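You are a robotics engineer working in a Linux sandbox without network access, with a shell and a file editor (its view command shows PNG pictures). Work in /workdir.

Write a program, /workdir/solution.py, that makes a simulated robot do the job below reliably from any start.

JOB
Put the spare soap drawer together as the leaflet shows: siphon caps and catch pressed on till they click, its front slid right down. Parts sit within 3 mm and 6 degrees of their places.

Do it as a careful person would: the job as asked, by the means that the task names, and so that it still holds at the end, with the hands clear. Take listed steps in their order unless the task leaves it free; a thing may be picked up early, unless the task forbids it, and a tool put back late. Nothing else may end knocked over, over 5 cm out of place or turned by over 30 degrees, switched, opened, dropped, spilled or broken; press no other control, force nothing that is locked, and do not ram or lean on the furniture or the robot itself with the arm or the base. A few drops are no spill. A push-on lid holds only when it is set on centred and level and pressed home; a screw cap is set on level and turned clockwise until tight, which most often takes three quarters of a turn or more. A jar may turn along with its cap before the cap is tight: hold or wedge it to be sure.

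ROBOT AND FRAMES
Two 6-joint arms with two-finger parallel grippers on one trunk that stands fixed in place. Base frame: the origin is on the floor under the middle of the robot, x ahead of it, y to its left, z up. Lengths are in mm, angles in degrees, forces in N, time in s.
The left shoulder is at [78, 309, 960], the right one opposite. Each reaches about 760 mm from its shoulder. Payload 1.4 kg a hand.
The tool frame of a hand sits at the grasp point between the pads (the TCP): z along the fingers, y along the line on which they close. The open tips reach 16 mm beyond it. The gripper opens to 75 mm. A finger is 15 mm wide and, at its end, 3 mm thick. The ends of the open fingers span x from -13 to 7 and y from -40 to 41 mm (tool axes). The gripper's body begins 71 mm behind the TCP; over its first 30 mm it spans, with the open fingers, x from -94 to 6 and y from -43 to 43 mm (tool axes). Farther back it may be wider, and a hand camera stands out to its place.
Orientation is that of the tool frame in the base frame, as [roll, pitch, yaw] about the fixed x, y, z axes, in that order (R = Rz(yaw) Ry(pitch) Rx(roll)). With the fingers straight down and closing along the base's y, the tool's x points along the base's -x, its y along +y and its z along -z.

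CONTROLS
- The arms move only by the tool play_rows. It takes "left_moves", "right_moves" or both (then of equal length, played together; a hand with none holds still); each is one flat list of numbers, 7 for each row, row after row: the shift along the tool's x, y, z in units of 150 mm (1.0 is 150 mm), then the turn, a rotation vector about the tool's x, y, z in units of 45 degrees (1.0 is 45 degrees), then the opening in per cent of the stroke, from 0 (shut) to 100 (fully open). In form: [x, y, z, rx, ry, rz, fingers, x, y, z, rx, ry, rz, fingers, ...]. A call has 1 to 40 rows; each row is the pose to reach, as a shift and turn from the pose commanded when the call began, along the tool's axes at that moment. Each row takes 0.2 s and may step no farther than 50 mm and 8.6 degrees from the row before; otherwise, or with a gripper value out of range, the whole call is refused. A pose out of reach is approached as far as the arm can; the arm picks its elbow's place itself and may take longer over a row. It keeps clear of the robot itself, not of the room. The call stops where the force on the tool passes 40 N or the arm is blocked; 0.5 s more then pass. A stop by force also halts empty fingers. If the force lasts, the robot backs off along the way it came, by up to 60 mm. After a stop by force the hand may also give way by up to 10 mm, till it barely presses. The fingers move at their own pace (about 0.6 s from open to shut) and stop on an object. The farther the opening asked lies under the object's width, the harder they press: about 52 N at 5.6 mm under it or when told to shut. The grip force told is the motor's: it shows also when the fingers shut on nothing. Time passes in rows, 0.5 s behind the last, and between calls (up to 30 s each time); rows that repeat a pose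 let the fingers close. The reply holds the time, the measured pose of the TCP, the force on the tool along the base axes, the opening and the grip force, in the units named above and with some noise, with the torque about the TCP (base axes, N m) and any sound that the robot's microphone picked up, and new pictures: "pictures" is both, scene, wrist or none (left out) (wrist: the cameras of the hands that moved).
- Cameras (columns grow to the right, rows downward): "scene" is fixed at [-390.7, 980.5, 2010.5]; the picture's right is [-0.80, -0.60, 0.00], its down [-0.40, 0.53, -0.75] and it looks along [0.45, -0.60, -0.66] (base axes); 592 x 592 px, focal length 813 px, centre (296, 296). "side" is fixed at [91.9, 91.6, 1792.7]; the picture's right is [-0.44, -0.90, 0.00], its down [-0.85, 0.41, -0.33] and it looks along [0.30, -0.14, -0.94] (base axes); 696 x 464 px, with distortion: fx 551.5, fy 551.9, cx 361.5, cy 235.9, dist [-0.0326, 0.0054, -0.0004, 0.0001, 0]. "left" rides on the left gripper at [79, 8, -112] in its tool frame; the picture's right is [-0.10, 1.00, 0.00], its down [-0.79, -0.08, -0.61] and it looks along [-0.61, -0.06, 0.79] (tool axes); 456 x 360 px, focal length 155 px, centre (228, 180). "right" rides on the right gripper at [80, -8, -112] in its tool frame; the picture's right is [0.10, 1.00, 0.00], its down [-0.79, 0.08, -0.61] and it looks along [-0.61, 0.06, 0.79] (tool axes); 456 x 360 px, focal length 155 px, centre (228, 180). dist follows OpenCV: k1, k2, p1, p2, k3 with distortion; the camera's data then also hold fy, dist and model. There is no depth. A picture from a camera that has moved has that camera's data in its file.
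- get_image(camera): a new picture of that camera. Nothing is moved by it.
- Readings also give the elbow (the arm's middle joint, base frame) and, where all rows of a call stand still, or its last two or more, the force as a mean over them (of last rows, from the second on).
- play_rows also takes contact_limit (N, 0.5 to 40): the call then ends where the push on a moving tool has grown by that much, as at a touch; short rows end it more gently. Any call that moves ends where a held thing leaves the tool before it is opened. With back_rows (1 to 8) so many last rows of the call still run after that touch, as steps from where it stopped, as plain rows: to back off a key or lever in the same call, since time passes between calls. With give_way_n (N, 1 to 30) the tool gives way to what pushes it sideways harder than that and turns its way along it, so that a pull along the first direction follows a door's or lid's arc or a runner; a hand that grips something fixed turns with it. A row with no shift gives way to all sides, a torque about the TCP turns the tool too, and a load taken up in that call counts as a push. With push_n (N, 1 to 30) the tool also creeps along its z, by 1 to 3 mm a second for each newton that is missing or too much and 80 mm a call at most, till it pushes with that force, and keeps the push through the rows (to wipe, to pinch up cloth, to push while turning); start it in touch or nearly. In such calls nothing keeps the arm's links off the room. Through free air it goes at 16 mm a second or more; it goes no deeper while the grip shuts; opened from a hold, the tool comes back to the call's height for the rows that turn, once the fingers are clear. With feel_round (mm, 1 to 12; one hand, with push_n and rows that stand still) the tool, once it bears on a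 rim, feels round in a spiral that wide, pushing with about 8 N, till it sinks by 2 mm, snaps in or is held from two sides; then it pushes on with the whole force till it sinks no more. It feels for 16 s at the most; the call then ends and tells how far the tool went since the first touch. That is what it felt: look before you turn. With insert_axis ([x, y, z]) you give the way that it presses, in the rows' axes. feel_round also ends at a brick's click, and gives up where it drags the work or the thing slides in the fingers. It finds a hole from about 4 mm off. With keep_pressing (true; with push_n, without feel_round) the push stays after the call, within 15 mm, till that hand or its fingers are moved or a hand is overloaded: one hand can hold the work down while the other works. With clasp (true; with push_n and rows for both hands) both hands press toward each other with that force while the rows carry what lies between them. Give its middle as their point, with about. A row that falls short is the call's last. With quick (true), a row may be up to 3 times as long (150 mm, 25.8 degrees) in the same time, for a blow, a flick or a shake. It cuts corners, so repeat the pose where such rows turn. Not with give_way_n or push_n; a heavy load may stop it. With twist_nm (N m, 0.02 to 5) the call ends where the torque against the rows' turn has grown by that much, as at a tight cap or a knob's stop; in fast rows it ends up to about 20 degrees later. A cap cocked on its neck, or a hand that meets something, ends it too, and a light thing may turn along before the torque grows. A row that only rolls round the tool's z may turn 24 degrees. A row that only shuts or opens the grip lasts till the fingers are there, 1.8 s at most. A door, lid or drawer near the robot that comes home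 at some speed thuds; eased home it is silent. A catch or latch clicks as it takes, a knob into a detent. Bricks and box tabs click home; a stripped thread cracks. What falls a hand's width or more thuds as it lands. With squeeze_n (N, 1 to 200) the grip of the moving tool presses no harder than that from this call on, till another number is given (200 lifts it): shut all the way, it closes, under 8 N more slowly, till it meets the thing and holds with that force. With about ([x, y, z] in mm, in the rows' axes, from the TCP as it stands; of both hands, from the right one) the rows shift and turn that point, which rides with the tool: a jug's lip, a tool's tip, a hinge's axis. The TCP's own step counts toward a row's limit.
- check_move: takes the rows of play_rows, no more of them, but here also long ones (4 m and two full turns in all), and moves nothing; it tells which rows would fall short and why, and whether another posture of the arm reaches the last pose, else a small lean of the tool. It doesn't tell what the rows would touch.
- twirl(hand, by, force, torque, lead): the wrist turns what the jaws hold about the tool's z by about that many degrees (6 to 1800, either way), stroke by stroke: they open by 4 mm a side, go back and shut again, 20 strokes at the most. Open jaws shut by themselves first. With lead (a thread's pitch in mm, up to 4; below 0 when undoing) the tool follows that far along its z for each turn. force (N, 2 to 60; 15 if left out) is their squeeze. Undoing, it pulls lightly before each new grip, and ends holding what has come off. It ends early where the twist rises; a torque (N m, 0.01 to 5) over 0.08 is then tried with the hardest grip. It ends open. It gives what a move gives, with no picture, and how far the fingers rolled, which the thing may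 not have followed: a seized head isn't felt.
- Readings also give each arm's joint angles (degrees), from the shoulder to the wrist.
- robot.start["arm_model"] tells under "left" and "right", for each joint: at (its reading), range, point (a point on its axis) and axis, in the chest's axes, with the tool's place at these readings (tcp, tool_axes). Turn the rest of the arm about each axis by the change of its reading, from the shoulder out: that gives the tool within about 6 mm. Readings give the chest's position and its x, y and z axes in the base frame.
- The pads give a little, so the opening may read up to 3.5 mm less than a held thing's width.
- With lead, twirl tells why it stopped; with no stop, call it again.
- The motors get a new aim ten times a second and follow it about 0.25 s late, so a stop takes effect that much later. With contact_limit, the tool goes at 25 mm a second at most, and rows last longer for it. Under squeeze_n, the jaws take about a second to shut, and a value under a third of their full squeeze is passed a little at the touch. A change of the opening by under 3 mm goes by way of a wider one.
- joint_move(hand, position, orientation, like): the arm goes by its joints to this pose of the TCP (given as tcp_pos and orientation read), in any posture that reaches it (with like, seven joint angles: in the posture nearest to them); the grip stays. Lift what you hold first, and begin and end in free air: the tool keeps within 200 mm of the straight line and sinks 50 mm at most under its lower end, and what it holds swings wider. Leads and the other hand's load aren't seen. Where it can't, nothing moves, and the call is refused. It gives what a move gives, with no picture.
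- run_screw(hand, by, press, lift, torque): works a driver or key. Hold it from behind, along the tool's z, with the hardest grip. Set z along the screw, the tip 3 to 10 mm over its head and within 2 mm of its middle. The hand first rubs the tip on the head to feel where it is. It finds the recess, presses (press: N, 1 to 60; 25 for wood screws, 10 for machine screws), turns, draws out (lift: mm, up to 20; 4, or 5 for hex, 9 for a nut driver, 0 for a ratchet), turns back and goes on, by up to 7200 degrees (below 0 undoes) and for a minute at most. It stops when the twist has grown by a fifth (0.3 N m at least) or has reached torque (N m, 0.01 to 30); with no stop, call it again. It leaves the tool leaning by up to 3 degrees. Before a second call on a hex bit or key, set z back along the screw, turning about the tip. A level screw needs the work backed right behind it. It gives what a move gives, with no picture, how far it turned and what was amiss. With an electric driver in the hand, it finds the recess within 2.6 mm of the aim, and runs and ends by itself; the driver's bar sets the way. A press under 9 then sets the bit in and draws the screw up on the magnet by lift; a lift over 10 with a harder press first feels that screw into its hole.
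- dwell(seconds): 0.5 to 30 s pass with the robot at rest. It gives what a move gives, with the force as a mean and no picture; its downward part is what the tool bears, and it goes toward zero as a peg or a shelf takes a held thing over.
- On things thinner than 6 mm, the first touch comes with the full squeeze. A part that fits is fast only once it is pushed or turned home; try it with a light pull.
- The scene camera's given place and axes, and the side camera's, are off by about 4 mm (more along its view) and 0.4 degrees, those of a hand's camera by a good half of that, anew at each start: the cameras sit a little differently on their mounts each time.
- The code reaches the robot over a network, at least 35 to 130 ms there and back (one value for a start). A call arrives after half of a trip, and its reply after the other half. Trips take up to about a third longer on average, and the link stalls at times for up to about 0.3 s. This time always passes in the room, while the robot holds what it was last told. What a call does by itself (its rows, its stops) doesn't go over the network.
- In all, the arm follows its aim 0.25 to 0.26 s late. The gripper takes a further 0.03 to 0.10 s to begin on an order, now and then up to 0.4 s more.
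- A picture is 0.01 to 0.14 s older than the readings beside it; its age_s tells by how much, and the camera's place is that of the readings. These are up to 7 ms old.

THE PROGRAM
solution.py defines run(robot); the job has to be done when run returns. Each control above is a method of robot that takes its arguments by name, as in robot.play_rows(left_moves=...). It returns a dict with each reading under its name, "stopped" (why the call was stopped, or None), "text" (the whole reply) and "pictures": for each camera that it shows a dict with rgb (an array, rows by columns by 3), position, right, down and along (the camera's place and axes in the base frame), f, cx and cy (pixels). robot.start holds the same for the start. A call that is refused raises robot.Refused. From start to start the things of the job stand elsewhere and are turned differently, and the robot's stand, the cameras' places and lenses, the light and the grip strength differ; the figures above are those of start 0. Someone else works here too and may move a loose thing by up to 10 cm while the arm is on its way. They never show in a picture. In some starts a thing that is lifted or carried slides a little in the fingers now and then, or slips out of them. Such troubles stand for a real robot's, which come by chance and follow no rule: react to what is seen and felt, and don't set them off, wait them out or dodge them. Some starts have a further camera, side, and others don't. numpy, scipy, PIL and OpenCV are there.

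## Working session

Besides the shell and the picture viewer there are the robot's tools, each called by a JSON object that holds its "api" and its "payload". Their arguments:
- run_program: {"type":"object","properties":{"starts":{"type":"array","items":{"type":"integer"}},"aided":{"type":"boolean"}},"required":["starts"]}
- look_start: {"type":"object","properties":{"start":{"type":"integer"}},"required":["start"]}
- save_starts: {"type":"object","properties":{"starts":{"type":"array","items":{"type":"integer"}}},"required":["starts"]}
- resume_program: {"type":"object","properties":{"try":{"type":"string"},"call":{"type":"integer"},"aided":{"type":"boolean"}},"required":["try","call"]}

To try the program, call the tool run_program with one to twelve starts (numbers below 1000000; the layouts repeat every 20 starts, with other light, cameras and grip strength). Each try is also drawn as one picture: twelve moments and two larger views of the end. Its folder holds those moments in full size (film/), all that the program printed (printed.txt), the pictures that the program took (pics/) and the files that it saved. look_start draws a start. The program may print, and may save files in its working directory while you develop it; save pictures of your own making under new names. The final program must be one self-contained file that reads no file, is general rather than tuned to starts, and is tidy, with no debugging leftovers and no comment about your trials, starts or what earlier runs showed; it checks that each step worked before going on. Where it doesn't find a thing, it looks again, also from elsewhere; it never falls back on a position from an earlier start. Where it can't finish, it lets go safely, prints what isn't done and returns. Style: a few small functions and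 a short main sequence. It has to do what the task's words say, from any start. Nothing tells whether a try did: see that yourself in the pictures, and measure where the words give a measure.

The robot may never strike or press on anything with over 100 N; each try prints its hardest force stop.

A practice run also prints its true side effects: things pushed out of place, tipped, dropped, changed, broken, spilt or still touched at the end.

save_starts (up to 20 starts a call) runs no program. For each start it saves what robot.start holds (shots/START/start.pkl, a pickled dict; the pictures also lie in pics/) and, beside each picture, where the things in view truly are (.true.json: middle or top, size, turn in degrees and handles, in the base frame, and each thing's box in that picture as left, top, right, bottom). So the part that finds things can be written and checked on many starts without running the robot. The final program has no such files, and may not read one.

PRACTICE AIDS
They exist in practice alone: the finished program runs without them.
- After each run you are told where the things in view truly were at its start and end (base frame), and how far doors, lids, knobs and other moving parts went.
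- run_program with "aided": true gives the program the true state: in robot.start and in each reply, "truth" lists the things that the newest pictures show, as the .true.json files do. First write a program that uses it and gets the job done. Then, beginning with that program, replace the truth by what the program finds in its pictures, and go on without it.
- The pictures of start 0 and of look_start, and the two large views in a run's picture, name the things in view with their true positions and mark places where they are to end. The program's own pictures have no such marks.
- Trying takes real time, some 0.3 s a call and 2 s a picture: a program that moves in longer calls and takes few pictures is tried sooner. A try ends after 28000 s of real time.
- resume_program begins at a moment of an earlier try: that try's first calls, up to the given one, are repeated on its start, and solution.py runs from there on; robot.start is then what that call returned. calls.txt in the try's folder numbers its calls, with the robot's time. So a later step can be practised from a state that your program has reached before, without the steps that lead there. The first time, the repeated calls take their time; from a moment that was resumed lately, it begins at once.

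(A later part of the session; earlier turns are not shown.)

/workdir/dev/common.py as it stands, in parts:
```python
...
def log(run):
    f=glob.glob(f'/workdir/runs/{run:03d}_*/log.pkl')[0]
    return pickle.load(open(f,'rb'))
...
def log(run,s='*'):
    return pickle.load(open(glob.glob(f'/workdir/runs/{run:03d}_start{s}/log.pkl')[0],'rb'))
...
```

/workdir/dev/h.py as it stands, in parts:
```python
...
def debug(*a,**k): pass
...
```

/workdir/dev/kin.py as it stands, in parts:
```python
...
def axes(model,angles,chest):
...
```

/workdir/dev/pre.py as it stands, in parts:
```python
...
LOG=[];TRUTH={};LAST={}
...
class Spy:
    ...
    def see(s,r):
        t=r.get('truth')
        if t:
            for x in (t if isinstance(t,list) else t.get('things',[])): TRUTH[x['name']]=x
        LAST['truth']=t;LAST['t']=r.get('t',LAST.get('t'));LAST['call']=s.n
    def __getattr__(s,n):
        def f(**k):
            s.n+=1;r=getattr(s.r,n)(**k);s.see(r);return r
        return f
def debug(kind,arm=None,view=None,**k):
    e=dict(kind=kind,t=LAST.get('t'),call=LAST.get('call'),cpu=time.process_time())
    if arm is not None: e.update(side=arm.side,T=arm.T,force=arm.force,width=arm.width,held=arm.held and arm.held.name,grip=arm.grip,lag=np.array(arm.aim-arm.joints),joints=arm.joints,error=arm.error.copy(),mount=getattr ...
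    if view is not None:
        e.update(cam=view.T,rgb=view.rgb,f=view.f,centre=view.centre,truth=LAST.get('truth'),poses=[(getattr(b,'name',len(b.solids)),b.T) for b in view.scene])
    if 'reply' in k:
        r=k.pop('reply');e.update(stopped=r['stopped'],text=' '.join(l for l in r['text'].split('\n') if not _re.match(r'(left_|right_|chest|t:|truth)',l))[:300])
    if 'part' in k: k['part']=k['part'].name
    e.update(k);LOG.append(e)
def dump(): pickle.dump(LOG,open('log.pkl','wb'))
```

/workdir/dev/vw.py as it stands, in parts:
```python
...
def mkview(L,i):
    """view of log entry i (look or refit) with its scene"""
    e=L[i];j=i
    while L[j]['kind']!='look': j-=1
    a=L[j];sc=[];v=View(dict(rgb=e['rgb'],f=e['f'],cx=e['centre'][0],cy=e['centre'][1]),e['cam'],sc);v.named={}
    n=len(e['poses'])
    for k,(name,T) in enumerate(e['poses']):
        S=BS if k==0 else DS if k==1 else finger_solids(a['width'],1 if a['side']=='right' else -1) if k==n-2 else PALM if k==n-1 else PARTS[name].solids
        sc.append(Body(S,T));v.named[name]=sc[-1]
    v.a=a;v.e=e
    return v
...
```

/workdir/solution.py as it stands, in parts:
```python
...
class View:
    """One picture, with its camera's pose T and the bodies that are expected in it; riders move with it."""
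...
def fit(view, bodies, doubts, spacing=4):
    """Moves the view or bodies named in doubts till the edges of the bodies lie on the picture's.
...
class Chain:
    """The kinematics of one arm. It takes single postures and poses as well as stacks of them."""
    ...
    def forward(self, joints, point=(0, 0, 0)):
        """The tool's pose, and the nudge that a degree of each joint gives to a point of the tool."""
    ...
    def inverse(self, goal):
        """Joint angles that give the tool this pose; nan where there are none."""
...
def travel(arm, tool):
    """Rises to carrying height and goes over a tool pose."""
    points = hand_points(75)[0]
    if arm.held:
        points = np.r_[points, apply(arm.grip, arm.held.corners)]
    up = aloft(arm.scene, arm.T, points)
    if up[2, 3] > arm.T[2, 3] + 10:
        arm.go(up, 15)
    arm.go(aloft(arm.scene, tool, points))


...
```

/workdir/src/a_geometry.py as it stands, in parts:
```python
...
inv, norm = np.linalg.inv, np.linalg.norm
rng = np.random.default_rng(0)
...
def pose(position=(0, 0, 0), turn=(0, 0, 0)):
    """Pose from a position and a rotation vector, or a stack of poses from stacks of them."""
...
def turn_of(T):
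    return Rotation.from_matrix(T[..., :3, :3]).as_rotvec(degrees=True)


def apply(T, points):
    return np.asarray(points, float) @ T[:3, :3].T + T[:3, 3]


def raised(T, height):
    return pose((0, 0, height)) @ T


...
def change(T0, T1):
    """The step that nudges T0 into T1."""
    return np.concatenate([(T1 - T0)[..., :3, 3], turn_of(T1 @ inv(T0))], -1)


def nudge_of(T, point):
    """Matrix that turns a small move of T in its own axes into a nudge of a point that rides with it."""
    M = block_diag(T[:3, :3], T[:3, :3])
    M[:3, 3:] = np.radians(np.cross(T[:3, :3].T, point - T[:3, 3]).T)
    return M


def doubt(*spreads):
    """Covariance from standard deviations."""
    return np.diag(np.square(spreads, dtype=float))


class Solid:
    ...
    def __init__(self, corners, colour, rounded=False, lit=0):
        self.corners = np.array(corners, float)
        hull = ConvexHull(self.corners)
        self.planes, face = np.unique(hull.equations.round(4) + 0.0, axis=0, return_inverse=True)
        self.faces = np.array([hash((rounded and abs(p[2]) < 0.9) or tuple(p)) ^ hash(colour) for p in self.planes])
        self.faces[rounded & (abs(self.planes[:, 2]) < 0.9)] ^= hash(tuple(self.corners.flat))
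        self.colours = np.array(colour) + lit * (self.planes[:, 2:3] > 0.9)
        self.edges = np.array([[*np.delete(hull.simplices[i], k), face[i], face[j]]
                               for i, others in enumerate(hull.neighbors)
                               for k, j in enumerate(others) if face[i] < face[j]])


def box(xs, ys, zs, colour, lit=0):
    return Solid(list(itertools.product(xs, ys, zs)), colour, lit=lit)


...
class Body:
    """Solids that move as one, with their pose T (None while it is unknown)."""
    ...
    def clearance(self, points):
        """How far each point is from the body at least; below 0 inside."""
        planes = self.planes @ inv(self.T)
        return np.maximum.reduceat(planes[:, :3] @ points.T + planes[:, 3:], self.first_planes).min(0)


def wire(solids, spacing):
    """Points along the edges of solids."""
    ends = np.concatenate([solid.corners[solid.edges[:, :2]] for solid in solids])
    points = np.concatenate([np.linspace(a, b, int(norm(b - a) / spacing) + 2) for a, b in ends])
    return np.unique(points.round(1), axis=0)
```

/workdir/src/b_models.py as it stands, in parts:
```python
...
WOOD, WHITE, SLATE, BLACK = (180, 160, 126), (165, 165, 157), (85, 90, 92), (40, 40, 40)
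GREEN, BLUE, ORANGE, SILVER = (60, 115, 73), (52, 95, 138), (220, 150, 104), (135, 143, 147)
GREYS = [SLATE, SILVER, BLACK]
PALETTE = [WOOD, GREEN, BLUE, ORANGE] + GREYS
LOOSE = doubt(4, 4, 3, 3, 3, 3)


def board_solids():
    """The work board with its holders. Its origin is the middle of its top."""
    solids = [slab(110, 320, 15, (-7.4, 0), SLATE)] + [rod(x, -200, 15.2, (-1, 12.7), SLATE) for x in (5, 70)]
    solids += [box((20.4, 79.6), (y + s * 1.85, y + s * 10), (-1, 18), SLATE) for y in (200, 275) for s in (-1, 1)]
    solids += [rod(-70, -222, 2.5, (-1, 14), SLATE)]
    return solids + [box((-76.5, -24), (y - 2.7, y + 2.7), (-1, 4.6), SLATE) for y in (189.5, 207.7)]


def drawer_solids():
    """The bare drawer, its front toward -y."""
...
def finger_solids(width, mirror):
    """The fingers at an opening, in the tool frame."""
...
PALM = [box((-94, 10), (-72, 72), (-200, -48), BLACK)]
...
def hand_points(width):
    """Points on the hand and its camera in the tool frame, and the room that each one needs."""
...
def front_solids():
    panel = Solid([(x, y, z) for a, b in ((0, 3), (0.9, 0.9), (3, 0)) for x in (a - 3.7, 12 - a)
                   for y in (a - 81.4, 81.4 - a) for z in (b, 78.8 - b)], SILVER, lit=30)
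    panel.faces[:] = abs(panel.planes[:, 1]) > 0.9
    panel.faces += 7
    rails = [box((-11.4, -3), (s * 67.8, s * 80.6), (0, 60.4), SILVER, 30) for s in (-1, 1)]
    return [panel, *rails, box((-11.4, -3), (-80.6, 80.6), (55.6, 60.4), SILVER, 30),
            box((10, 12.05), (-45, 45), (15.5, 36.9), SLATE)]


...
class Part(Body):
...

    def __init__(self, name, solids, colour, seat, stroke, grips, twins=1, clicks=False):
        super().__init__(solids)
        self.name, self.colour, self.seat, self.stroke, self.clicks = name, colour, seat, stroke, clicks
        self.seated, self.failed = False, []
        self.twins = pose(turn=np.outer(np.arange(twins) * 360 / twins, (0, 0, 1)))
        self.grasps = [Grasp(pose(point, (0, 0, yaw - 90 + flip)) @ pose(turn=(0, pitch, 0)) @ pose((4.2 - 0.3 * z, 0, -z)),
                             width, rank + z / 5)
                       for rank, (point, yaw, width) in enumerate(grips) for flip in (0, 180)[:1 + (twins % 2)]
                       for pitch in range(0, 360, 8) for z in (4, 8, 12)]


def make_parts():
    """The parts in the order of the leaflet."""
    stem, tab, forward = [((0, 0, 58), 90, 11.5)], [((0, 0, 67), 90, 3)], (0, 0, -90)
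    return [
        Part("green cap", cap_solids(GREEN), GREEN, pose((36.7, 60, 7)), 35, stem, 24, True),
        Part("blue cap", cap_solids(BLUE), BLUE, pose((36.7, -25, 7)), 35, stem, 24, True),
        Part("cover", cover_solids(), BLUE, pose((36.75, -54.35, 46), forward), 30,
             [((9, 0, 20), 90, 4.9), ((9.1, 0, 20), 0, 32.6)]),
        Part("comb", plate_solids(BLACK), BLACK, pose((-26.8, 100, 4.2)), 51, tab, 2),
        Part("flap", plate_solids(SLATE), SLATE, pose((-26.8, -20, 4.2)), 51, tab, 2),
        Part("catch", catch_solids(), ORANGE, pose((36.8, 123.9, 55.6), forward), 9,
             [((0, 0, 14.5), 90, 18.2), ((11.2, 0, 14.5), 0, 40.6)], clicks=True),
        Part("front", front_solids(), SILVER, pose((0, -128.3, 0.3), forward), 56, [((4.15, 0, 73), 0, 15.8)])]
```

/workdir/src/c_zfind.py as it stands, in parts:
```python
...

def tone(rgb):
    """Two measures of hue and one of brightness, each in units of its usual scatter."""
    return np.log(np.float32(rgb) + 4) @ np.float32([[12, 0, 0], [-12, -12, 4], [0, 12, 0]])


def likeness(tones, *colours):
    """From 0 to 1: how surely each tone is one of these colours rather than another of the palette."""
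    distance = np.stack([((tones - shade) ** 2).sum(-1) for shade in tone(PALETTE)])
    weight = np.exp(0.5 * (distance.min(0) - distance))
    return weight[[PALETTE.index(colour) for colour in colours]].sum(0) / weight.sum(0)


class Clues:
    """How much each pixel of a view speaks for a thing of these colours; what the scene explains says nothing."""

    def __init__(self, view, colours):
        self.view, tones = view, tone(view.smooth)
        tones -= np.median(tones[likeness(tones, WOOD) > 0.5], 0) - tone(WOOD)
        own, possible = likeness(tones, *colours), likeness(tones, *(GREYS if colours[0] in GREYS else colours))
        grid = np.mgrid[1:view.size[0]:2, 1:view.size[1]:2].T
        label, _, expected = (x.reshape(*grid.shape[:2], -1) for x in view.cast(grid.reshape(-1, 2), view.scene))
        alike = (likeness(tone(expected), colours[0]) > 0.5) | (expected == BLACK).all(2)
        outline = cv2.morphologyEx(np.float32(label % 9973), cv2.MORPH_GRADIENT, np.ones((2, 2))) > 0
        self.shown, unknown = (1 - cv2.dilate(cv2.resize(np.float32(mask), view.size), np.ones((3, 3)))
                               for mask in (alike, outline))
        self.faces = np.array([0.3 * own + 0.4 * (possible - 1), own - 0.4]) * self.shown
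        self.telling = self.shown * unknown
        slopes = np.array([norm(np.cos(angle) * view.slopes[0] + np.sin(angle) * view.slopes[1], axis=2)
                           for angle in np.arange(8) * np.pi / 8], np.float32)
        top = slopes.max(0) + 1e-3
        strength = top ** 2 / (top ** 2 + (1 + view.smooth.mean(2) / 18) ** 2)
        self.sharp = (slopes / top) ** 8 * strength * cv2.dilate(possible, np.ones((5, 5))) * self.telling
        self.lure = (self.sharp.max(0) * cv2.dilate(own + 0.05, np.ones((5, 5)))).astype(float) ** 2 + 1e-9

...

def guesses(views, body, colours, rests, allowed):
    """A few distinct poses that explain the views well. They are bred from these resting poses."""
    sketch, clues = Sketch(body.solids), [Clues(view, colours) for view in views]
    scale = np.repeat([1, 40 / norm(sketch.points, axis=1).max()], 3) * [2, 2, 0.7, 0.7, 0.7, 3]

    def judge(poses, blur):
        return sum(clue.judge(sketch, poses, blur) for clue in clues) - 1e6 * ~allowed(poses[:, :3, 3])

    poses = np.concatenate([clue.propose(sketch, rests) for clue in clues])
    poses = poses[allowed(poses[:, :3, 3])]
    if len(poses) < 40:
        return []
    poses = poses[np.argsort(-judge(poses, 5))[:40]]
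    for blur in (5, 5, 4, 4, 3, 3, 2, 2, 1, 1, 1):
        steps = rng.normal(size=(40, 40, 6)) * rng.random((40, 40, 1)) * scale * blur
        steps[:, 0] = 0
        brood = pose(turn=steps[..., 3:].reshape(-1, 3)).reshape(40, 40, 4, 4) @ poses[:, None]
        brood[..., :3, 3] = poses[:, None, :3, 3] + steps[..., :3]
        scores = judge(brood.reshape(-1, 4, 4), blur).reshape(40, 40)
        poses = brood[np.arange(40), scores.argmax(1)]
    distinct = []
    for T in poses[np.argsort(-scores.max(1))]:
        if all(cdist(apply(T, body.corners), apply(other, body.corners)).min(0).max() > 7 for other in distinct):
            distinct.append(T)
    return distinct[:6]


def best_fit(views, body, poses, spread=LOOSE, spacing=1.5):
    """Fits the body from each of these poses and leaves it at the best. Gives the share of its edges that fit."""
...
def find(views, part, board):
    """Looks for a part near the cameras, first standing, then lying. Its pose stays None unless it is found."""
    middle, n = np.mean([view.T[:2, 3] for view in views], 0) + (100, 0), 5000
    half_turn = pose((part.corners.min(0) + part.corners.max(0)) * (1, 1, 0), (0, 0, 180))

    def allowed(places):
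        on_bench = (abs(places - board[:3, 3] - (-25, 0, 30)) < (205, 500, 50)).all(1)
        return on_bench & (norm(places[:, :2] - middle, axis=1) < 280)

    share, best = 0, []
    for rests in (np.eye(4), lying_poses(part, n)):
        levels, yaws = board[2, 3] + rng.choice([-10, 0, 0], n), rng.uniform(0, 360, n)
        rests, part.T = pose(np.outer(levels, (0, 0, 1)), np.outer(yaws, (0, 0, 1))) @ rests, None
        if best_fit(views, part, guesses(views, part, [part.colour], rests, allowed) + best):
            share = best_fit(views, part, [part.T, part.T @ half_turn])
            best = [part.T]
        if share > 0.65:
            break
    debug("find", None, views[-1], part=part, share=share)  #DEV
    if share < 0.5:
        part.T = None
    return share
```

```bash
cd /workdir; python - <<'E'
s=open('src/b_models.py').read()
s=s.replace("for y in (a - 81.4, 81.4 - a) for z in (b, 78.8 - b)], SILVER, lit=30)","for y in (a - 81.4, 81.4 - a) for z in (b, 78.8 - b)], SLATE, lit=75)")
s=s.replace("(0, 60.4), SILVER, 30) for s","(0, 60.4), SLATE) for s").replace("(55.6, 60.4), SILVER, 30),","(55.6, 60.4), SLATE),")
s=s.replace("\nLOOSE = doubt(4, 4, 3, 3, 3, 3)","")
open('src/b_models.py','w').write(s)
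s=open('src/a_geometry.py').read()
s=s.replace("lit * (self.planes[:, 2:3] > 0.9)","lit * (self.planes[:, 2:3] > 0.3)")
open('src/a_geometry.py','w').write(s)
s=open('src/c_zfind.py').read()
s=s.replace('''def tone(rgb):''','''LOOSE = doubt(4, 4, 3, 3, 3, 3)
STANDING = doubt(3, 3, 0.3, 0.3, 0.3, 4)


def tone(rgb):''')
s=s.replace("self.view, tones = view, tone(view.smooth)","self.view, tones = view, tone(view.smooth)")
s=s.replace('def __init__(self, view, colours):','def __init__(self, view, colour):').replace("a thing of these colours","a thing of this colour")
s=s.replace("own, possible = likeness(tones, *colours), likeness(tones, *(GREYS if colours[0] in GREYS else colours))","own, possible = likeness(tones, colour), likeness(tones, *(GREYS if colour in GREYS else [colour]))")
s=s.replace("likeness(tone(expected), colours[0])","likeness(tone(expected), colour)")
s=s.replace("def guesses(views, body, colours, rests, allowed):","def guesses(views, body, rests, allowed):").replace("Clues(view, colours)","Clues(view, body.colour)").replace("guesses(views, part, [part.colour], rests, allowed)","guesses(views, part, rests, allowed)")
s=s.replace('''    if share < 0.5:
        part.T = None
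    return share
''','''    if share < 0.5:
        part.T = None
    return share


def refine(views, part, board):
    """Fits a part afresh, level if it stands on the board or the bench. Gives the share of its edges that fit."""
    (x, y, z), level = part.T[:3, 3], board[2, 3] - 10 * (part.T[2, 3] < board[2, 3] - 5)
    upright = pose((x, y, level), (0, 0, np.degrees(np.arctan2(part.T[1, 0], part.T[0, 0]))))
    leeway = abs(apply(upright, part.corners) - apply(part.T, part.corners)).max()
    standing = best_fit(views, part, [upright] * int(leeway < 9), STANDING), part.T, STANDING
    ...
''') if 0 else s
open('src/c_zfind.py','w').write(s)
E
cat > src/e_arm.py <<'E'


class Trouble(Exception):
    """A step did not work out."""


def camera_pose(picture):
    return pose(picture["position"], turn_of(np.transpose([picture[k] for k in ("right", "down", "along")])))


class Arm:
    """One arm with its camera.

    A Kalman filter learns from each picture how the arm differs from its readings: error holds
    six joint offsets, a shift of the shoulder and a nudge of the tool in its own axes."""

    def __init__(self, robot, side, scene):
        self.robot, self.side, self.sign, self.scene = robot, side, 1 if side == "left" else -1, scene
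        self.chain = Chain(robot.start["arm_model"][side], robot.start["chest position"])
        self.error, self.covariance = np.zeros(15), doubt(*np.repeat([2, 2, 8, 1, 0.3], 3))
        self.joints, self.opening, self.held, self.grip, self.snapped = None, 75, None, None, False
        self.note(robot.start)
        self.aim = self.joints
        picture, hand = robot.start["pictures"][side], self.hand(np.eye(4))
        view = View(picture, inv(self.chain.forward(self.joints)[0]) @ camera_pose(picture), hand)
        fit([view], hand[:1], {view: doubt(1.5, 1.5, 1.5, 0.25, 0.25, 0.25)}, 3)
        self.mount = view.T

    def hand(self, T):
        return [Body(finger_solids(self.width, -self.sign), T), Body(PALM, T)]

    def note(self, reply):
        """Takes in the readings of a reply."""
        turn = Rotation.from_euler("xyz", reply[f"{self.side}_orientation"], degrees=True).as_rotvec(degrees=True)
        joints = self.chain.inverse(pose(reply[f"{self.side}_tcp_pos"], turn))
        if self.joints is not None:
            self.covariance[:6, :6] += np.diag(abs(joints - self.joints) * [1, 1, 1, 1, 9, 1] * 0.04 ** 2)
        self.joints, self.width = joints, reply[f"{self.side}_gripper_width"]
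        self.force = np.array(reply[f"{self.side}_contact_force"])
        self.listen(reply)
        self.update()

    def listen(self, reply):
        self.snapped |= "snap" in reply["text"] or "click" in reply["text"]

    def update(self):
        """Works out the tool's true pose T, and moves along what it holds."""
        error = self.error
        self.T = pose(error[6:9]) @ self.chain.forward(self.joints + error[:6])[0] @ pose(error[9:12], error[12:])
        if self.held:
            self.held.T = self.T @ self.grip

    def solve(self, goal):
        """The joint readings at which the tool is truly at goal."""
        error = self.error
        return self.chain.inverse(pose(-error[6:9]) @ goal @ inv(pose(error[9:12], error[12:]))) - error[:6]

    def view(self):
        """Takes a picture."""
        reply, hand = self.robot.get_image(camera=self.side), self.hand(self.T)
        self.listen(reply)
        return View(reply["pictures"][self.side], self.T @ self.mount, self.scene.bodies + hand,
                    hand + [self.held] * bool(self.held))

    def look(self):
        """Takes a picture and finds from the board and the drawer where it was taken from."""
        scene, view = self.scene, self.view()
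        expected, drawer = view.T, scene.drawer.T
        self.covariance[9:, 9:] += doubt(0.4, 0.4, 0.4, 0.1, 0.1, 0.1)
        J = self.chain.forward(self.joints + self.error[:6], self.mount[:3, 3])[1]
        H = np.c_[J, np.eye(6, 3), nudge_of(self.T, expected[:3, 3])]
        spread = H @ self.covariance @ H.T
        for slack in (1, 4, 4, 4, 8):
            doubts = {view: spread + doubt(2, 2, 2, 0.7, 0.7, 0.7) * slack ** 2,
                      scene.drawer: doubt(*np.array([1, 1, 0, 0, 0, 0.3]) * slack * scene.jostled + 0.01)}
            shares, _, left = fit([view], [scene.board, scene.drawer], doubts, 4)
            if shares.max() > 0.55:
                gain = self.covariance @ H.T @ inv(spread + 3 * left[:6, :6])
                self.error += gain @ change(expected, view.T)
                self.covariance -= gain @ H @ self.covariance
                break
            view.T, scene.drawer.T = expected, drawer
        debug("look", self, view, shares=shares, miss=change(expected, view.T), slack=slack)  #DEV
        scene.follow_drawer(drawer)
        self.update()
        view.riders = view.riders[:2]
        view.T = self.T @ self.mount
        return view

    def rows(self, path):
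        """The rows that take the aim along a path of joint readings."""
        steps = inv(self.chain.forward(self.aim)[0]) @ self.chain.forward(np.array(path))[0]
        rows = np.c_[steps[:, :3, 3] / 150, turn_of(steps) / 45, np.full(len(steps), self.opening / 0.75)]
        return {f"{self.side}_moves": rows.ravel().tolist()}

    @functools.cache
    def reaches(self, *tool):
        """Asks the robot whether the arm can come down to a tool pose, given flat, without meeting its body."""
        above, there = self.solve(pose([(0, 0, 120), (-6, 0, 0)]) @ np.reshape(tool, (4, 4)))
        path = [*np.linspace(self.aim, above, 5)[1:], there]
        return np.isfinite(path).all() and "short" not in self.robot.check_move(**self.rows(path))["text"]

    def play(self, path):
        reply = self.robot.play_rows(**self.rows(path))
        self.note(reply)
        mishap = reply["stopped"] or "out of reach" * ("out of reach" in reply["text"])
        self.aim = self.joints if mishap else path[-1]
        debug("play", self, reply=reply)  #DEV
        if mishap:
            raise Trouble(mishap)

    def sweep(self, joints, pace=25):
        """Moves the aim evenly to these joint readings, by about pace mm a row."""
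        ends = self.chain.forward(np.linspace(self.aim, joints, 9))[0]
        steps = change(ends[:-1], ends[1:])
        count = int(8 * max(norm(steps[:, :3], axis=1).max() / pace, norm(steps[:, 3:], axis=1).max() / 7.5)) + 2
        path = np.linspace(self.aim, joints, count + 1)[1:]
        for chunk in np.array_split(path, 1 + count // 22):
            self.play(chunk)

    def go(self, goal, pace=25):
        joints = self.solve(goal)
        if np.isnan(joints).any():
            raise Trouble("out of reach")
        self.sweep(joints, pace)

    def steer(self, goal, rise=0):
        """Closes most of the sideways gap to goal, and moves the aim up by rise."""
        step = np.clip(0.7 * change(self.T, goal), -8, 8)
        step[2] = rise
        J = self.chain.forward(self.joints + self.error[:6])[1]
        self.play(np.linspace(self.aim, self.aim + np.linalg.solve(J, step), 5)[1:])

    def settle(self, goal, within=0.4):
        """Brings the tool right over or under goal, whatever its height."""
        for _ in range(6):
            gap = change(self.T, goal)
            if norm(gap[:2]) < within and norm(gap[3:]) < 1.5 * within:
                break
            self.steer(goal)

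    def lower(self, goal, force=4, stride=4, till_snap=False):
        """Goes down to goal in steps, or till the tool bears on something with that force. Gives the height left."""
        height = self.T[2, 3] - goal[2, 3]
        for _ in range(60):
            if height < 0.7 or (till_snap and self.snapped):
                break
            step, before = np.clip(height / 2, 1.5, stride), height
            self.steer(goal, -step)
            height = self.T[2, 3] - goal[2, 3]
            if self.force[2] > force and (before - height < step / 2 or self.force[2] > force + 8):
                break
        return height

    def ease(self):
        """Takes the pressure off."""
        self.sweep(self.joints, 6)

    def set_opening(self, opening):
        self.opening = opening
        self.play([self.aim] * 5)
E
cat > src/f_plan.py <<'E'


# ---------------------------------------------------------------- planning

GAP = 6          # room between an open finger and the part
HEADROOM = 100   # height over the board at which things are carried


class Scene:
    """What is known of the work. The surroundings are the bench and the room that the leaflet may take."""

    def __init__(self):
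        self.board, self.drawer, self.parts = Body(board_solids()), Body(drawer_solids()), make_parts()
        self.surroundings = Body([box((-200, 600), (-520, 520), (-50, -10), WOOD),
                                  box((178, 400), (-300, 300), (-10, 280), WHITE)])
        self.bodies = [self.board, self.drawer, *self.parts]
        self.jostled = 0.5

    def follow_drawer(self, before):
        """Moves the seated parts along with the drawer."""
        for part in self.parts:
            if part.seated:
                part.T = self.drawer.T @ inv(before) @ part.T

    def obstacles(self, part):
        return [body for body in [self.surroundings] + self.bodies if body.T is not None and body is not part]


def aloft(scene, tool, points):
    """The tool's pose raised or lowered till the lowest of these points of it is at carrying height."""
    return raised(tool, scene.board.T[2, 3] + HEADROOM - apply(tool, points)[:, 2].min())


def strain(arm, tools):
    """How near the arm comes to its joints' limits at each tool pose; inf where it can't get there."""
    joints = arm.solve(tools)
    margin = np.nan_to_num(np.minimum(joints - arm.chain.range[:, 0], arm.chain.range[:, 1] - joints))
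    return np.where(margin.min(1) > 4, (5 / np.maximum(margin, 1)).sum(1), np.inf)


def holds(arm, part, T, among=None):
    """The ways for an arm to hold a part that stands at T: cost and tool pose by the number of the grasp."""
    among = range(len(part.grasps)) if among is None else among
    ways = [(k, T @ twin @ part.grasps[k].T) for k in among for twin in part.twins]
    ways = [(k, tool) for k, tool in ways if tool[2, 2] < -0.6]
    if not ways:
        return {}
    tools, best = np.array([tool for _, tool in ways]), {}
    obstacles = [Body(part.solids, T)] + arm.scene.obstacles(part)
    lifted = raised(tools, arm.scene.board.T[2, 3] + HEADROOM - apply(T, part.corners)[:, 2].min())
    costs = strain(arm, tools) + strain(arm, lifted) + 15 * (tools[:, 2, 0] + 0.1) ** 2
    for failed in part.failed:
        costs += 3 * np.exp(-(norm(change(failed, tools), axis=1) / 20) ** 2)
    for i in np.argsort(costs)[:np.isfinite(costs).sum()]:
        k, tool = ways[i]
        points, room = hand_points(part.grasps[k].width + 2 * GAP)
        if k not in best and all((body.clearance(apply(tool, points)) > room).all() for body in obstacles):
            best[k] = costs[i] + part.grasps[k].cost, tool
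    return best


Move = namedtuple("Move", "cost arm grasp start end")


def best_move(arms, part, starts, ends, limit=np.inf):
    """The cheapest way to carry a part between two places, given each arm's holds at both; or None."""
    moves = [Move(start[k][0] + end[k][0], arm, part.grasps[k], start[k][1], end[k][1])
             for arm, start, end in zip(arms, starts, ends) for k in start if k in end]
    for move in sorted(moves, key=lambda move: move.cost):
        if move.cost < limit and all(tool[0, 3] > 340 or move.arm.reaches(*tool.flat) for tool in move[3:]):
            return move


def resting_places(scene, part):
    """Poses on the board or the bench where the part can stand clear of everything."""
    edges = np.concatenate([apply(body.T, wire(body.solids, 8)) for body in scene.obstacles(part)])
    body = Body(part.solids)
    for x, y, yaw in rng.uniform((-130, -440, 0), (120, 440, 360), (6000, 3)):
        body.T = scene.board.T @ pose((x, y, 0 if abs(x) < 110 and abs(y) < 320 else -10), (0, 0, yaw))
        near = edges[norm(edges - body.T[:3, 3], axis=1) < 130]
        if (x < -80 or abs(y) > 150) and body.T[0, 3] > 280 and (body.clearance(near) > 9).all():
            yield body.T


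def plan(arms, part):
    """The next move for a part, and whether it ends in the seat or else on the board, for a new grasp."""
    scene = arms[0].scene
    starts, ends = ([holds(arm, part, T) for arm in arms] for T in (part.T, scene.drawer.T @ part.seat))
    direct = best_move(arms, part, starts, ends)
    cost, best = (direct.cost, (direct, True)) if direct else (np.inf, None)
    useful = sorted(set().union(*starts, *ends))
    for count, T in enumerate(resting_places(scene, part) if cost > 12 else ()):
        stops = [holds(arm, part, T, useful) for arm in arms]
        first = best_move(arms, part, starts, stops, cost)
        second = first and best_move(arms, part, stops, ends, cost - first.cost)
        if second:
            cost, best = first.cost + second.cost, (first, False)
        if count > (40 if best else 150):
            break
    if not best:
        raise Trouble("no grasp brings it to its place")
    return best
E
cat > src/g_steps.py <<'E'


# ---------------------------------------------------------------- steps

STATIONS = [((10, 210, 15), (-60, 340, -35)), ((20, 90, -25), (-70, 190, 10)), ((20, 300, 30), (-40, 400, -10))]
OFFSETS = [(0, 0), (0, 0)] + [(r * np.sin(a), r * np.cos(a)) for r in (1.3, 2.6) for a in np.radians([0, 180, 60, 240, 120, 300])]


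def watching(x, y, z, yaw):
    """A tool pose with the fingers down and the camera looking ahead."""
    return pose((x, y, z), (0, 0, yaw)) @ pose(turn=(0, 170, 0))


def travel(arm, tool):
    """Rises to carrying height and goes over a tool pose."""
    points = hand_points(75)[0]
    if arm.held:
        points = np.r_[points, apply(arm.grip, arm.held.corners)]
    up = aloft(arm.scene, arm.T, points)
    if up[2, 3] > arm.T[2, 3] + 10:
        arm.go(up, 15)
    if tool is not None:
        arm.go(aloft(arm.scene, tool, points))


def park(arm):
    goal = watching(260, 430 * arm.sign, 960, 25 * arm.sign)
    if norm(change(arm.T, goal)[:3]) > 60:
        if arm.scene.board.T is not None:
            travel(arm, None)
        arm.go(goal, 35)


def find_board(arm):
    """Finds the board with the drawer on it. It lies level and square before the robot."""
    scene, whole = arm.scene, Body(board_solids() + drawer_solids())
    places = np.array(list(itertools.product(np.linspace(330, 490, 4), np.linspace(-130, 70, 5), [730])))
    for x, y, yaw in ((350, -120, 10), (320, -30, 15), (340, -220, 20), (360, -70, -10)):
        arm.go(watching(x, y, 930, yaw))
        view = arm.view()
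        view.scene = view.scene + [whole]
        lever = nudge_of(pose(view.T[:3, 3]), places.mean(0))
        share = best_fit([view], whole, pose(rng.normal(places, (10, 10, 0))), lever @ doubt(22, 22, 8, 3, 3, 3) @ lever.T, 4)
        debug("note", arm, what=f"board {share:.2f}")  #DEV
        if share > 0.62:
            scene.board.T = scene.drawer.T = scene.surroundings.T = pose(arm.T[:3, 3] - (inv(whole.T) @ arm.T)[:3, 3])
            for part in scene.parts:
                part.T = None if part.holder is None else scene.board.T @ part.holder
            return arm.look()
    raise Trouble("the work board was not found")


def survey(arms, parts):
    """Looks for those of the parts whose place is unknown, from ever new sides."""
    for stations, arm in itertools.product(STATIONS, arms):
        missing, board, views = [part for part in parts if part.T is None], arm.scene.board.T, []
        if not missing:
            return
        arm.opening = 75
        for x, y, yaw in stations:
            arm.go(board @ watching(x, y * arm.sign, 165, yaw * arm.sign))
            views.append(arm.look())
            views[-1].scene = views[-1].scene + [arm.scene.surroundings]
        for part in missing:
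            find(views, part, board)
        park(arm)


def confirm(arm, part, spread):
    """Looks whether the part still is where it was."""
    view = arm.look()
    share = fit([view], [part], {part: spread}).shares[0]
    debug("refit", None, view, part=part, shares=[share])  #DEV
    if share < 0.42:
        raise Trouble("it is not where it was")


def check_grip(arm):
    """Looks how the held part sits in the fingers: much as it was gripped, or else after sliding."""
    view, part, results = arm.look(), arm.held, []
    for spreads, handicap in (((0.7, 0.2, 0.7, 0.3, 1, 0.3), 0), ((5, 0.3, 5, 0.5, 9, 0.5), 0.12)):
        part.T = arm.T @ arm.gripped
        lever = nudge_of(arm.T, part.T[:3, 3])
        share = fit([view], [part], {part: lever @ doubt(*spreads) @ lever.T}).shares[0]
        results.append((share - handicap, inv(arm.T) @ part.T))
    arm.grip = max(results, key=lambda result: result[0])[1]
    debug("grip", arm, slip=change(arm.gripped, arm.grip), wide=change(arm.gripped, results[1][1]), shares=[results[0][0], share])  #DEV
    if arm.grip is results[1][1]:
        arm.gripped = arm.grip
    arm.update()
    debug("refit", None, view, part=part, shares=[max(results[0][0], share)])  #DEV


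def pick(part, move):
    arm, tool = move.arm, inv(part.T) @ move.start
    arm.opening = min(75, move.grasp.width + 2 * GAP)
    travel(arm, move.start)
    clear = apply(part.T, part.corners)[:, 2].max() + 28 - move.start[2, 3]
    spread = STANDING if part.T[2, 2] > 0.9995 else LOOSE
    arm.go(raised(move.start, clear + 12))
    confirm(arm, part, spread)
    arm.go(raised(part.T @ tool, clear - 8), 6)
    arm.settle(part.T @ tool, 1.5)
    arm.lower(raised(part.T @ tool, 3), stride=8)
    confirm(arm, part, spread / 9)
    arm.lower(part.T @ tool)
    arm.settle(part.T @ tool)
    off = change(np.eye(4), inv(part.T @ tool) @ arm.T) * [1, 0, 1, 0, 1, 0]
    arm.set_opening(0)
    debug("shut", arm, off=off)  #DEV
    if abs(arm.width + 0.7 - move.grasp.width) > 1.6:
        raise Trouble("the fingers missed it")
    arm.held = part
    arm.grip = arm.gripped = inv(move.grasp.T @ pose(off[:3], off[3:]))
    arm.go(raised(arm.T, 30), 5)


def release(arm):
    arm.ease()
    arm.held = None
    arm.set_opening(min(75, max(arm.opening, arm.width + 1 + 2 * GAP)))
    arm.go(raised(arm.T, 45), 6)


def set_down(arm, place):
    """Puts the held part down in that pose."""
    travel(arm, place @ inv(arm.grip))
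    arm.go(raised(place @ inv(arm.grip), 30), 15)
    check_grip(arm)
    arm.lower(raised(place @ inv(arm.grip), -4), 3)
    part = arm.held
    release(arm)
    part.T = place


def insert(arm, seat):
    """Slides the held part down into its seat. Where it catches on the way, it is tried a little aside."""
    part, scene = arm.held, arm.scene
    place = inv(scene.drawer.T) @ seat

    def goal(height, aside=(0, 0)):
        return scene.drawer.T @ pose((*aside, height)) @ place @ inv(arm.grip)

    travel(arm, goal(0))
    arm.go(goal(part.stroke + 28), 15)
    check_grip(arm)
    arm.lower(goal(part.stroke + 4))
    arm.snapped = False
    for aside in OFFSETS:
        arm.settle(goal(0, aside), 0.6)
        check_grip(arm)
        arm.settle(goal(0, aside), 0.3)
        scene.jostled = 1.5
        height = arm.lower(goal(-6, aside), 5, 3, part.clicks) - 6
        if height < part.stroke - 5:
            height = arm.lower(goal(-10, aside), 22 if part.clicks else 10, 3, part.clicks) - 10
        debug("stop", arm, left=height, gap=change(goal(0), arm.T), click=arm.snapped)  #DEV
        if height < 3.5 or (part.clicks and arm.snapped):
            break
        arm.ease()
        arm.go(raised(arm.T, 5), 3)
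    else:
        raise Trouble("it does not go in")
    release(arm)
    part.T = scene.drawer.T @ place
    part.seated = True
    view = arm.look()
    scene.jostled = 0.5
    share = fit([view], [part], {part: doubt(1, 1, 1, 1, 1, 1)}).shares[0]
    debug("refit", None, view, part=part, shares=[share])  #DEV
    debug("seated", arm, off=change(place, inv(scene.drawer.T) @ part.T))  #DEV
    part.T = scene.drawer.T @ place
    part.seated = share > 0.45 or (part.clicks and arm.snapped)
    if not part.seated:
        raise Trouble("it did not stay in its place")


def recover(arm, origin):
    """Frees the hand after a mishap. What it still holds goes back to where it came from."""
    try:
        if arm.held and arm.width > 1:
            arm.ease()
            set_down(arm, origin)
    except Trouble:
        pass
    release(arm)


def assemble(arms, part):
    """Brings one part into its seat, by way of a stop where it needs a new grasp."""
    for _ in range(8):
        for arm in arms:
            park(arm)
        survey(arms, [part])
        if part.T is None:
            raise Trouble(f"the {part.name} was not found")
        move, last = plan(arms, part)
        debug("plan", move.arm, name=part.name, last=last, cost=move.cost)  #DEV
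        origin, end = part.T, move.end @ inv(move.grasp.T)
        try:
            pick(part, move)
            (insert if last else set_down)(move.arm, end)
        except Trouble as trouble:
            debug("trouble", move.arm, why=str(trouble))  #DEV
            recover(move.arm, origin)
            part.failed.append(move.start)
            part.T = None
            arms = sorted(arms, key=lambda arm: arm is not move.arm)
        if part.seated:
            return
    raise Trouble(f"the {part.name} would not go into its place")


def run(robot):
    robot = Spy(robot)  #DEV
    scene = Scene()
    arms = [Arm(robot, side, scene) for side in ("right", "left")]
    try:
        park(arms[1])
        find_board(arms[0])
        survey(arms, scene.parts)
        for part in scene.parts:
            assemble(arms, part)
    except Trouble as trouble:
        print(f"Stopped: {trouble}. Not fitted:", ", ".join(part.name for part in scene.parts if not part.seated))
    except Exception: print(traceback.format_exc())  #DEV
    finally: dump()  #DEV
    for arm in arms:
        park(arm)
E
python - <<'E'
s=open('/workdir/src/b_models.py').read()
s=s.replace("twins=1, clicks=False):","twins=1, clicks=False, holder=None):").replace("self.seated, self.failed = False, []","self.holder, self.seated, self.failed = holder, False, []")
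s=s.replace("pose((-26.8, 100, 4.2)), 51, tab, 2)","pose((-26.8, 100, 4.2)), 51, tab, 2, holder=pose((50, 275, 0)))").replace("pose((-26.8, -20, 4.2)), 51, tab, 2)","pose((-26.8, -20, 4.2)), 51, tab, 2, holder=pose((50, 200, 0)))")
open('/workdir/src/b_models.py','w').write(s)
s=open('/workdir/src/c_zfind.py').read()
s=s.replace('''    debug("find", None, views[-1], part=part, share=share)  #DEV
    if share < 0.5:
        part.T = None
    return share
''','''    if share < 0.5:
        part.T = None
    else:
        stand_up(views, part, board, share)
    debug("find", None, views[-1], part=part, share=share)  #DEV


def stand_up(views, part, board, share):
    """Takes a part to stand level on the board or the bench if that fits about as well as its pose does."""
    found = part.T
    x, y, z = found[:3, 3]
    level = pose((x, y, board[2, 3] - 10 * (z < board[2, 3] - 6)), (0, 0, np.degrees(np.arctan2(*found[1::-1, 0]))))
    gap = abs(apply(level, part.corners) - apply(found, part.corners))[:, 2].max()
    if gap > 7 or best_fit(views, part, [level], STANDING) < share - 0.15:
        part.T = found
''')
open('/workdir/src/c_zfind.py','w').write(s)
s=open('/workdir/dev/pre.py').read()
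s=s.replace("s.n+=1;r=getattr(s.r,n)(**k);s.see(r);return r","""s.n+=1;r=getattr(s.r,n)(**k);s.see(r)
            if n=='get_image' and 'heard' in r['text']: LOG.append(dict(kind='note',what='IMG '+r['text'][r['text'].index('heard'):][:30]))
            return r""")
s=s.replace("if 'part' in k: k['part']=k['part'].name","if 'part' in k: k['pT']=k['part'].T;k['part']=k['part'].name")
s=s.replace("[:300])","[:500])")
open('/workdir/dev/pre.py','w').write(s)
E
cat > dev/mk.sh <<'E'
#!/bin/bash
# development build; with "final" the tidy one
cd /workdir
if [ "$1" = final ]; then cat src/[a-g]_*.py | grep -v '#DEV' > solution.py
else cat src/[a-g]_*.py dev/pre.py "$@" > solution.py; fi
python -m py_compile solution.py
E
cat > dev/lg.py <<'E'
from h import *
import re
def f(x,n=1): return '['+' '.join(f'{v:.{n}f}' for v in np.ravel(x))+']'
def show(run,s,level=0,lo=0,hi=1e9):
    L=log(run,s);print('== start',s,'t',round([e['t'] for e in L if e.get('t')][-1]),'cpu',round([e['cpu'] for e in L if e.get('cpu')][-1]));line=''
    for i,e in enumerate(L):
        k=e['kind']
        if not lo<=i<=hi: continue
        if k=='plan': print(line);line=f"#{i} {e['name'][:5]} {e['side'][0]}{e['cost']:.0f}{'' if e['last'] else ' STOP'}:"
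        elif k=='look' and (level>0 or e['slack']>1): line+=f" L{i}{f(e['shares'])}{f(e['miss'][:3])}"+(f"!{e['slack']}" if e['slack']>1 else '')
        elif k=='refit' and (level>0 or e['shares'][0]<.55): line+=f" r{i}:{e['shares'][0]:.2f}"
        elif k=='find' and (level>0 or e['share']>.3): line+=f" F{i}{e['part'][:5]}:{e['share']:.2f}"+('' if e['pT'] is None or e['pT'][2,2]>.9995 else f"t{np.degrees(np.arccos(e['pT'][2,2])):.0f}")
        elif k=='shut' and level>0: line+=f" w{e['width']}"
        elif k=='grip' and (level>0 or abs(e['slip']).max()>1.5): line+=f" g{i}{f(e['slip'][[0,2,4]])}"+(f"{f(e['wide'][[0,2,4]])}{f(e['shares'],2)}" if level>0 else '')
        elif k=='stop': line+=f" s{i}:{e['left']:.1f}"+('*' if e['click'] else '')
        elif k=='seated' and (level>0 or abs(e['off']).max()>1.5): line+=f" seat{f(e['off'][:3])}"
        elif k=='trouble': line+=f" TROUBLE{i} {e['why'][:90]}"
        elif k=='note': line+=f" <{i} {e['what']}>"
        elif k=='play':
            if level>1: line+=f"\n  {i} c{e['call']} {f(e['T'][:3,3])} F{f(e['force'],0)} w{e['width']} {e['text'][:60] if level>2 else ''}"
            for w in re.findall(r'click|thud|crack|out of reach|left the|slid|slip',e['text']): line+=f" ({w}{i})"
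    print(line)
if __name__=='__main__':
    a=sys.argv[1:]
    for s in (a[1].split(',') if len(a)>1 and a[1]!='*' else [d.split('start')[-1] for d in sorted(glob.glob(f'/workdir/runs/{int(a[0]):03d}_*'))]): show(int(a[0]),int(s),*map(int,a[2:]))
E
sed -i 's/sc.append(Body(S,T));v.named\[name\]=sc\[-1\]/sc.append(Body(S,T));v.named[name]=sc[-1]/' dev/vw.py
python - <<'E'
s=open('/workdir/dev/vw.py').read()
s=s.replace("    n=len(e['poses'])\n    for k,(name,T) in enumerate(e['poses']):","    poses=[p for p in e['poses'][:11] if p[1] is not None];n=len(poses)\n    for k,(name,T) in enumerate(poses):")
open('/workdir/dev/vw.py','w').write(s)
E
dev/mk.sh; wc -l solution.py
```

```text
1146 solution.py
```

{"api": "run_program", "payload": {"starts": [23,36], "aided": true}}

```text
start 23: the program ran to its end; ended at 410 s after 197 calls; force stops 0; side effects: none; picture: runs/012_start23/film.png
truly, at the start (base frame, mm): softener cover middle [234.0, 383.0, 744.0], turned -128.0 degrees; liquid flap middle [385.0, 270.0, 767.0], turned -90.0 degrees; lint comb middle [385.0, 345.0, 767.0], turned -90.0 degrees; drawer front middle [348.0, -230.0, 769.0], turned -55.0 degrees; blue siphon cap middle [405.0, -130.0, 764.0], turned -90.0 degrees; green siphon cap middle [340.0, -130.0, 764.0], turned -90.0 degrees; release catch middle [273.0, -117.0, 739.0], turned -84.0 degrees; spare soap drawer middle [335.0, 79.0, 762.0], turned -90.0 degrees; dark work board middle [335.0, 70.0, 734.0], turned -90.0 degrees; drawer leaflet middle [608.0, 159.0, 853.0], turned -95.0 degrees
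truly, at the end (base frame, mm): softener cover middle [234.0, 383.0, 744.0], turned -128.0 degrees; liquid flap middle [385.0, 270.0, 767.0], turned -90.0 degrees; lint comb middle [385.0, 345.0, 767.0], turned -90.0 degrees; drawer front middle [349.0, -230.0, 769.0], turned -55.0 degrees; blue siphon cap middle [372.0, 45.0, 772.0], turned -71.0 degrees; green siphon cap middle [372.0, 130.0, 772.0], turned -51.0 degrees; release catch middle [273.0, -117.0, 739.0], turned -84.0 degrees; spare soap drawer middle [335.0, 79.0, 762.0], turned -90.0 degrees; dark work board middle [335.0, 70.0, 734.0], turned -90.0 degrees
Stopped: no grasp brings it to its place. Not fitted: cover, comb, flap, catch, front

start 36: the program ran to its end; ended at 328 s after 174 calls; force stops 0; side effects: none; picture: runs/012_start36/film.png
truly, at the start (base frame, mm): softener cover middle [230.0, 265.0, 749.0], turned -110.0 degrees; liquid flap middle [385.0, 220.0, 767.0], turned -90.0 degrees; lint comb middle [385.0, 295.0, 767.0], turned -90.0 degrees; drawer front middle [325.0, -283.0, 769.0], turned 89.0 degrees; blue siphon cap middle [405.0, -180.0, 764.0], turned -90.0 degrees; green siphon cap middle [340.0, -180.0, 764.0], turned -90.0 degrees; release catch middle [265.0, -187.0, 739.0], turned -90.0 degrees; spare soap drawer middle [335.0, 28.0, 762.0], turned -90.0 degrees; dark work board middle [335.0, 20.0, 734.0], turned -90.0 degrees; drawer leaflet middle [586.0, -56.0, 853.0], turned -95.0 degrees
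truly, at the end (base frame, mm): softener cover middle [229.0, 265.0, 749.0], turned -110.0 degrees; liquid flap middle [385.0, 220.0, 767.0], turned -90.0 degrees; lint comb middle [385.0, 295.0, 767.0], turned -90.0 degrees; drawer front middle [325.0, -283.0, 769.0], turned 89.0 degrees; blue siphon cap middle [372.0, -6.0, 772.0], turned -21.0 degrees; green siphon cap middle [372.0, 79.0, 772.0], turned -4.0 degrees; release catch middle [265.0, -187.0, 739.0], turned -90.0 degrees
Stopped: no grasp brings it to its place. Not fitted: cover, comb, flap, catch, front
```

```bash
cd /workdir/dev; python lg.py 12 '*' 1; cat > t44.py <<'E'
from h import *
from lg import f
class R: pass
for s in (23,36):
    L=log(12,s);r=R();r.start=L[0]['start'];sc=Scene();arms=[Arm(r,h,sc) for h in('right','left')]
    e=[e for e in L if e['kind']=='look'][-1]
    for b,(n,T) in zip(sc.bodies,e['poses']): b.T=T
    sc.surroundings.T=sc.board.T
    for a in arms: a.error=[x for x in L if x.get('side')==a.side][-1]['error'];print(a.error)
    p=sc.parts[2];print(sc.board.T[:3,3],p.T.round(2))
    for a in arms:
        H=holds(a,p,p.T);E=holds(a,p,sc.drawer.T@p.seat);print(a.side,len(H),len(E),len(set(H)&set(E)))
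        for k,(c,T) in sorted(H.items(),key=lambda x:x[1][0])[:40:3]: print('  ',k,round(c,1),f(T[:3,3],0),f(T[:3,0],2),f(T[:3,2],2),f(a.solve(T),0),k in E)
E
python t44.py
```

```text
== start 23 t 410 cpu 108
 <3 board 0.77> L4[0.7 0.8][-0.2 -8.0 -2.3] L6[0.7 0.9][0.2 -0.2 1.1] L8[0.8 0.7][-0.1 -0.5 1.7] F9green:0.76 F10blue :0.91 F11cover:0.62t127 F12catch:0.81 F13front:0.90
#15 green l5: L19[0.2 0.9][14.4 10.7 -5.8] r20:0.87 L28[0.7 0.9][5.2 -1.4 3.8] r29:0.88 w17.6 TROUBLE35 the fingers missed it L43[0.5 0.9][4.7 -5.6 0.6] L45[0.7 0.7][3.1 -1.7 -1.8] F46green:0.70
#48 green l4: L51[0.9 0.9][0.6 -0.7 -0.8] r52:0.65 L61[0.8 0.8][1.0 -0.1 0.4] r62:0.58 w0.0 TROUBLE67 the fingers missed it L74[0.5 0.9][-1.1 -0.6 1.1] L76[0.8 0.7][-0.0 -0.2 -1.0] F77green:0.00 L80[0.8 0.9][1.0 -1.2 -0.1] L82[0.8 0.7][-1.2 0.0 1.1] F83green:0.60
#85 green l4: L89[0.8 0.9][-1.1 3.4 -4.8] r90:0.91 L100[0.7 0.9][0.2 -0.1 -0.2] r101:0.89 w10.9 L117[0.6 1.0][0.6 -2.4 2.3] g118[0.0 0.1 -0.1][0.3 -0.8 -0.7][0.78 0.80] r119:0.80 L129[0.5 0.9][1.1 0.4 0.1] g130[0.1 0.1 -0.0][-0.3 0.9 0.3][0.69 0.60] r131:0.69 s156:-1.7* L160[0.5 0.9][-0.1 -0.2 -0.9] r161:0.62 seat[-0.0 0.3 0.0]
#165 blue  r4: L168[0.9 0.8][-0.7 -0.5 -0.3] r169:0.88 L178[0.8 0.8][-0.5 -0.4 0.9] r179:0.92 w10.4 L191[0.8 0.9][0.1 1.0 -2.1] g192[-0.7 -0.2 -0.4][-0.4 -1.6 -1.3][0.75 0.76] r193:0.76 L204[0.8 0.9][-0.5 0.1 -0.2] g205[-0.2 -0.3 0.1][-0.2 -1.4 -0.9][0.82 0.84] r206:0.84 s229:-1.3* L233[0.8 0.9][-0.3 -0.1 -0.5] r234:0.86 seat[0.0 0.0 0.2]
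== start 36 t 328 cpu 80
 <3 board 0.75> L4[0.4 0.7][9.9 -13.5 -4.5] L6[0.2 0.8][3.0 1.1 4.1] L8[0.8 0.6][-2.6 5.8 -2.1] F9green:0.79t4 F10blue :0.69 F11cover:0.72t137 F12catch:0.73 F13front:0.71
#15 green r4: L18[0.8 0.9][4.9 9.5 6.3] r19:0.58 L28[0.7 0.9][3.8 4.0 1.7] r29:0.60 w10.5 L40[0.8 0.9][1.7 -0.7 2.8] g41[-0.8 -0.2 -0.4][-1.1 0.0 0.7][0.69 0.78] r42:0.78 L53[0.8 0.9][1.6 1.0 0.9] g54[-1.7 0.4 0.6][-1.7 0.4 0.6][0.63 0.79] r55:0.79 s90:-6.1* L94[0.9 0.9][1.6 1.2 -1.0] r95:0.68 seat[-0.2 -0.4 -0.4]
#100 blue  r3: L103[0.9 0.7][3.2 2.4 2.9] r104:0.69 L112[0.9 0.7][1.2 0.6 0.4] r113:0.46 w17.6 TROUBLE119 the fingers missed it L126[0.9 0.8][-0.9 0.2 -1.4] L128[0.8 0.7][1.1 1.2 -1.3] F129blue :0.74
#131 blue  r3: L134[0.9 0.9][-0.6 0.5 0.5] r135:0.64 L144[0.9 0.9][-0.4 0.8 0.2] r145:0.62 w10.4 L158[0.8 0.9][1.6 -1.5 -1.7] g159[0.1 0.0 0.1][0.1 0.1 0.1][0.75 0.75] r160:0.75 L169[0.7 0.9][0.5 -1.3 -0.7] g170[0.3 -0.0 0.2][0.4 -0.0 0.3][0.74 0.73] r171:0.74 s198:-3.3* L202[0.8 0.9][-0.5 0.1 -1.1] r203:0.64 seat[0.0 -0.0 0.1]
[ 0.26  0.52  0.48 -2.32 -0.07 -3.53 -3.62 -4.18  3.81  0.08 -0.2  -0.11  0.08 -0.03 -0.16]
[-0.1   0.28  1.13  2.52 -0.04 -1.81 20.   -5.32  0.16 -0.37  1.06 -0.24 -0.17  0.02 -0.14]
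[338.11  66.81 726.98] [[   0.03    0.6    -0.8   438.62]
 [   1.     -0.04    0.   -143.25]
 [  -0.03   -0.8    -0.61  744.86]
 [   0.      0.      0.      1.  ]]
right 0 21 0
left 0 22 0
[-0.5   0.4   0.18  4.36 -1.32 -4.1  18.97  9.91 -0.53 -0.23  0.87 -1.63  0.28  0.15 -0.04]
[0. 0. 0. 0. 0. 0. 0. 0. 0. 0. 0. 0. 0. 0. 0.]
[337.03  31.1  731.75] [[   0.72   -0.15   -0.67  522.72]
 [  -0.09   -0.99    0.12 -198.7 ]
 [  -0.68   -0.03   -0.73  786.45]
 [   0.      0.      0.      1.  ]]
right 0 30 0
left 0 22 0
```

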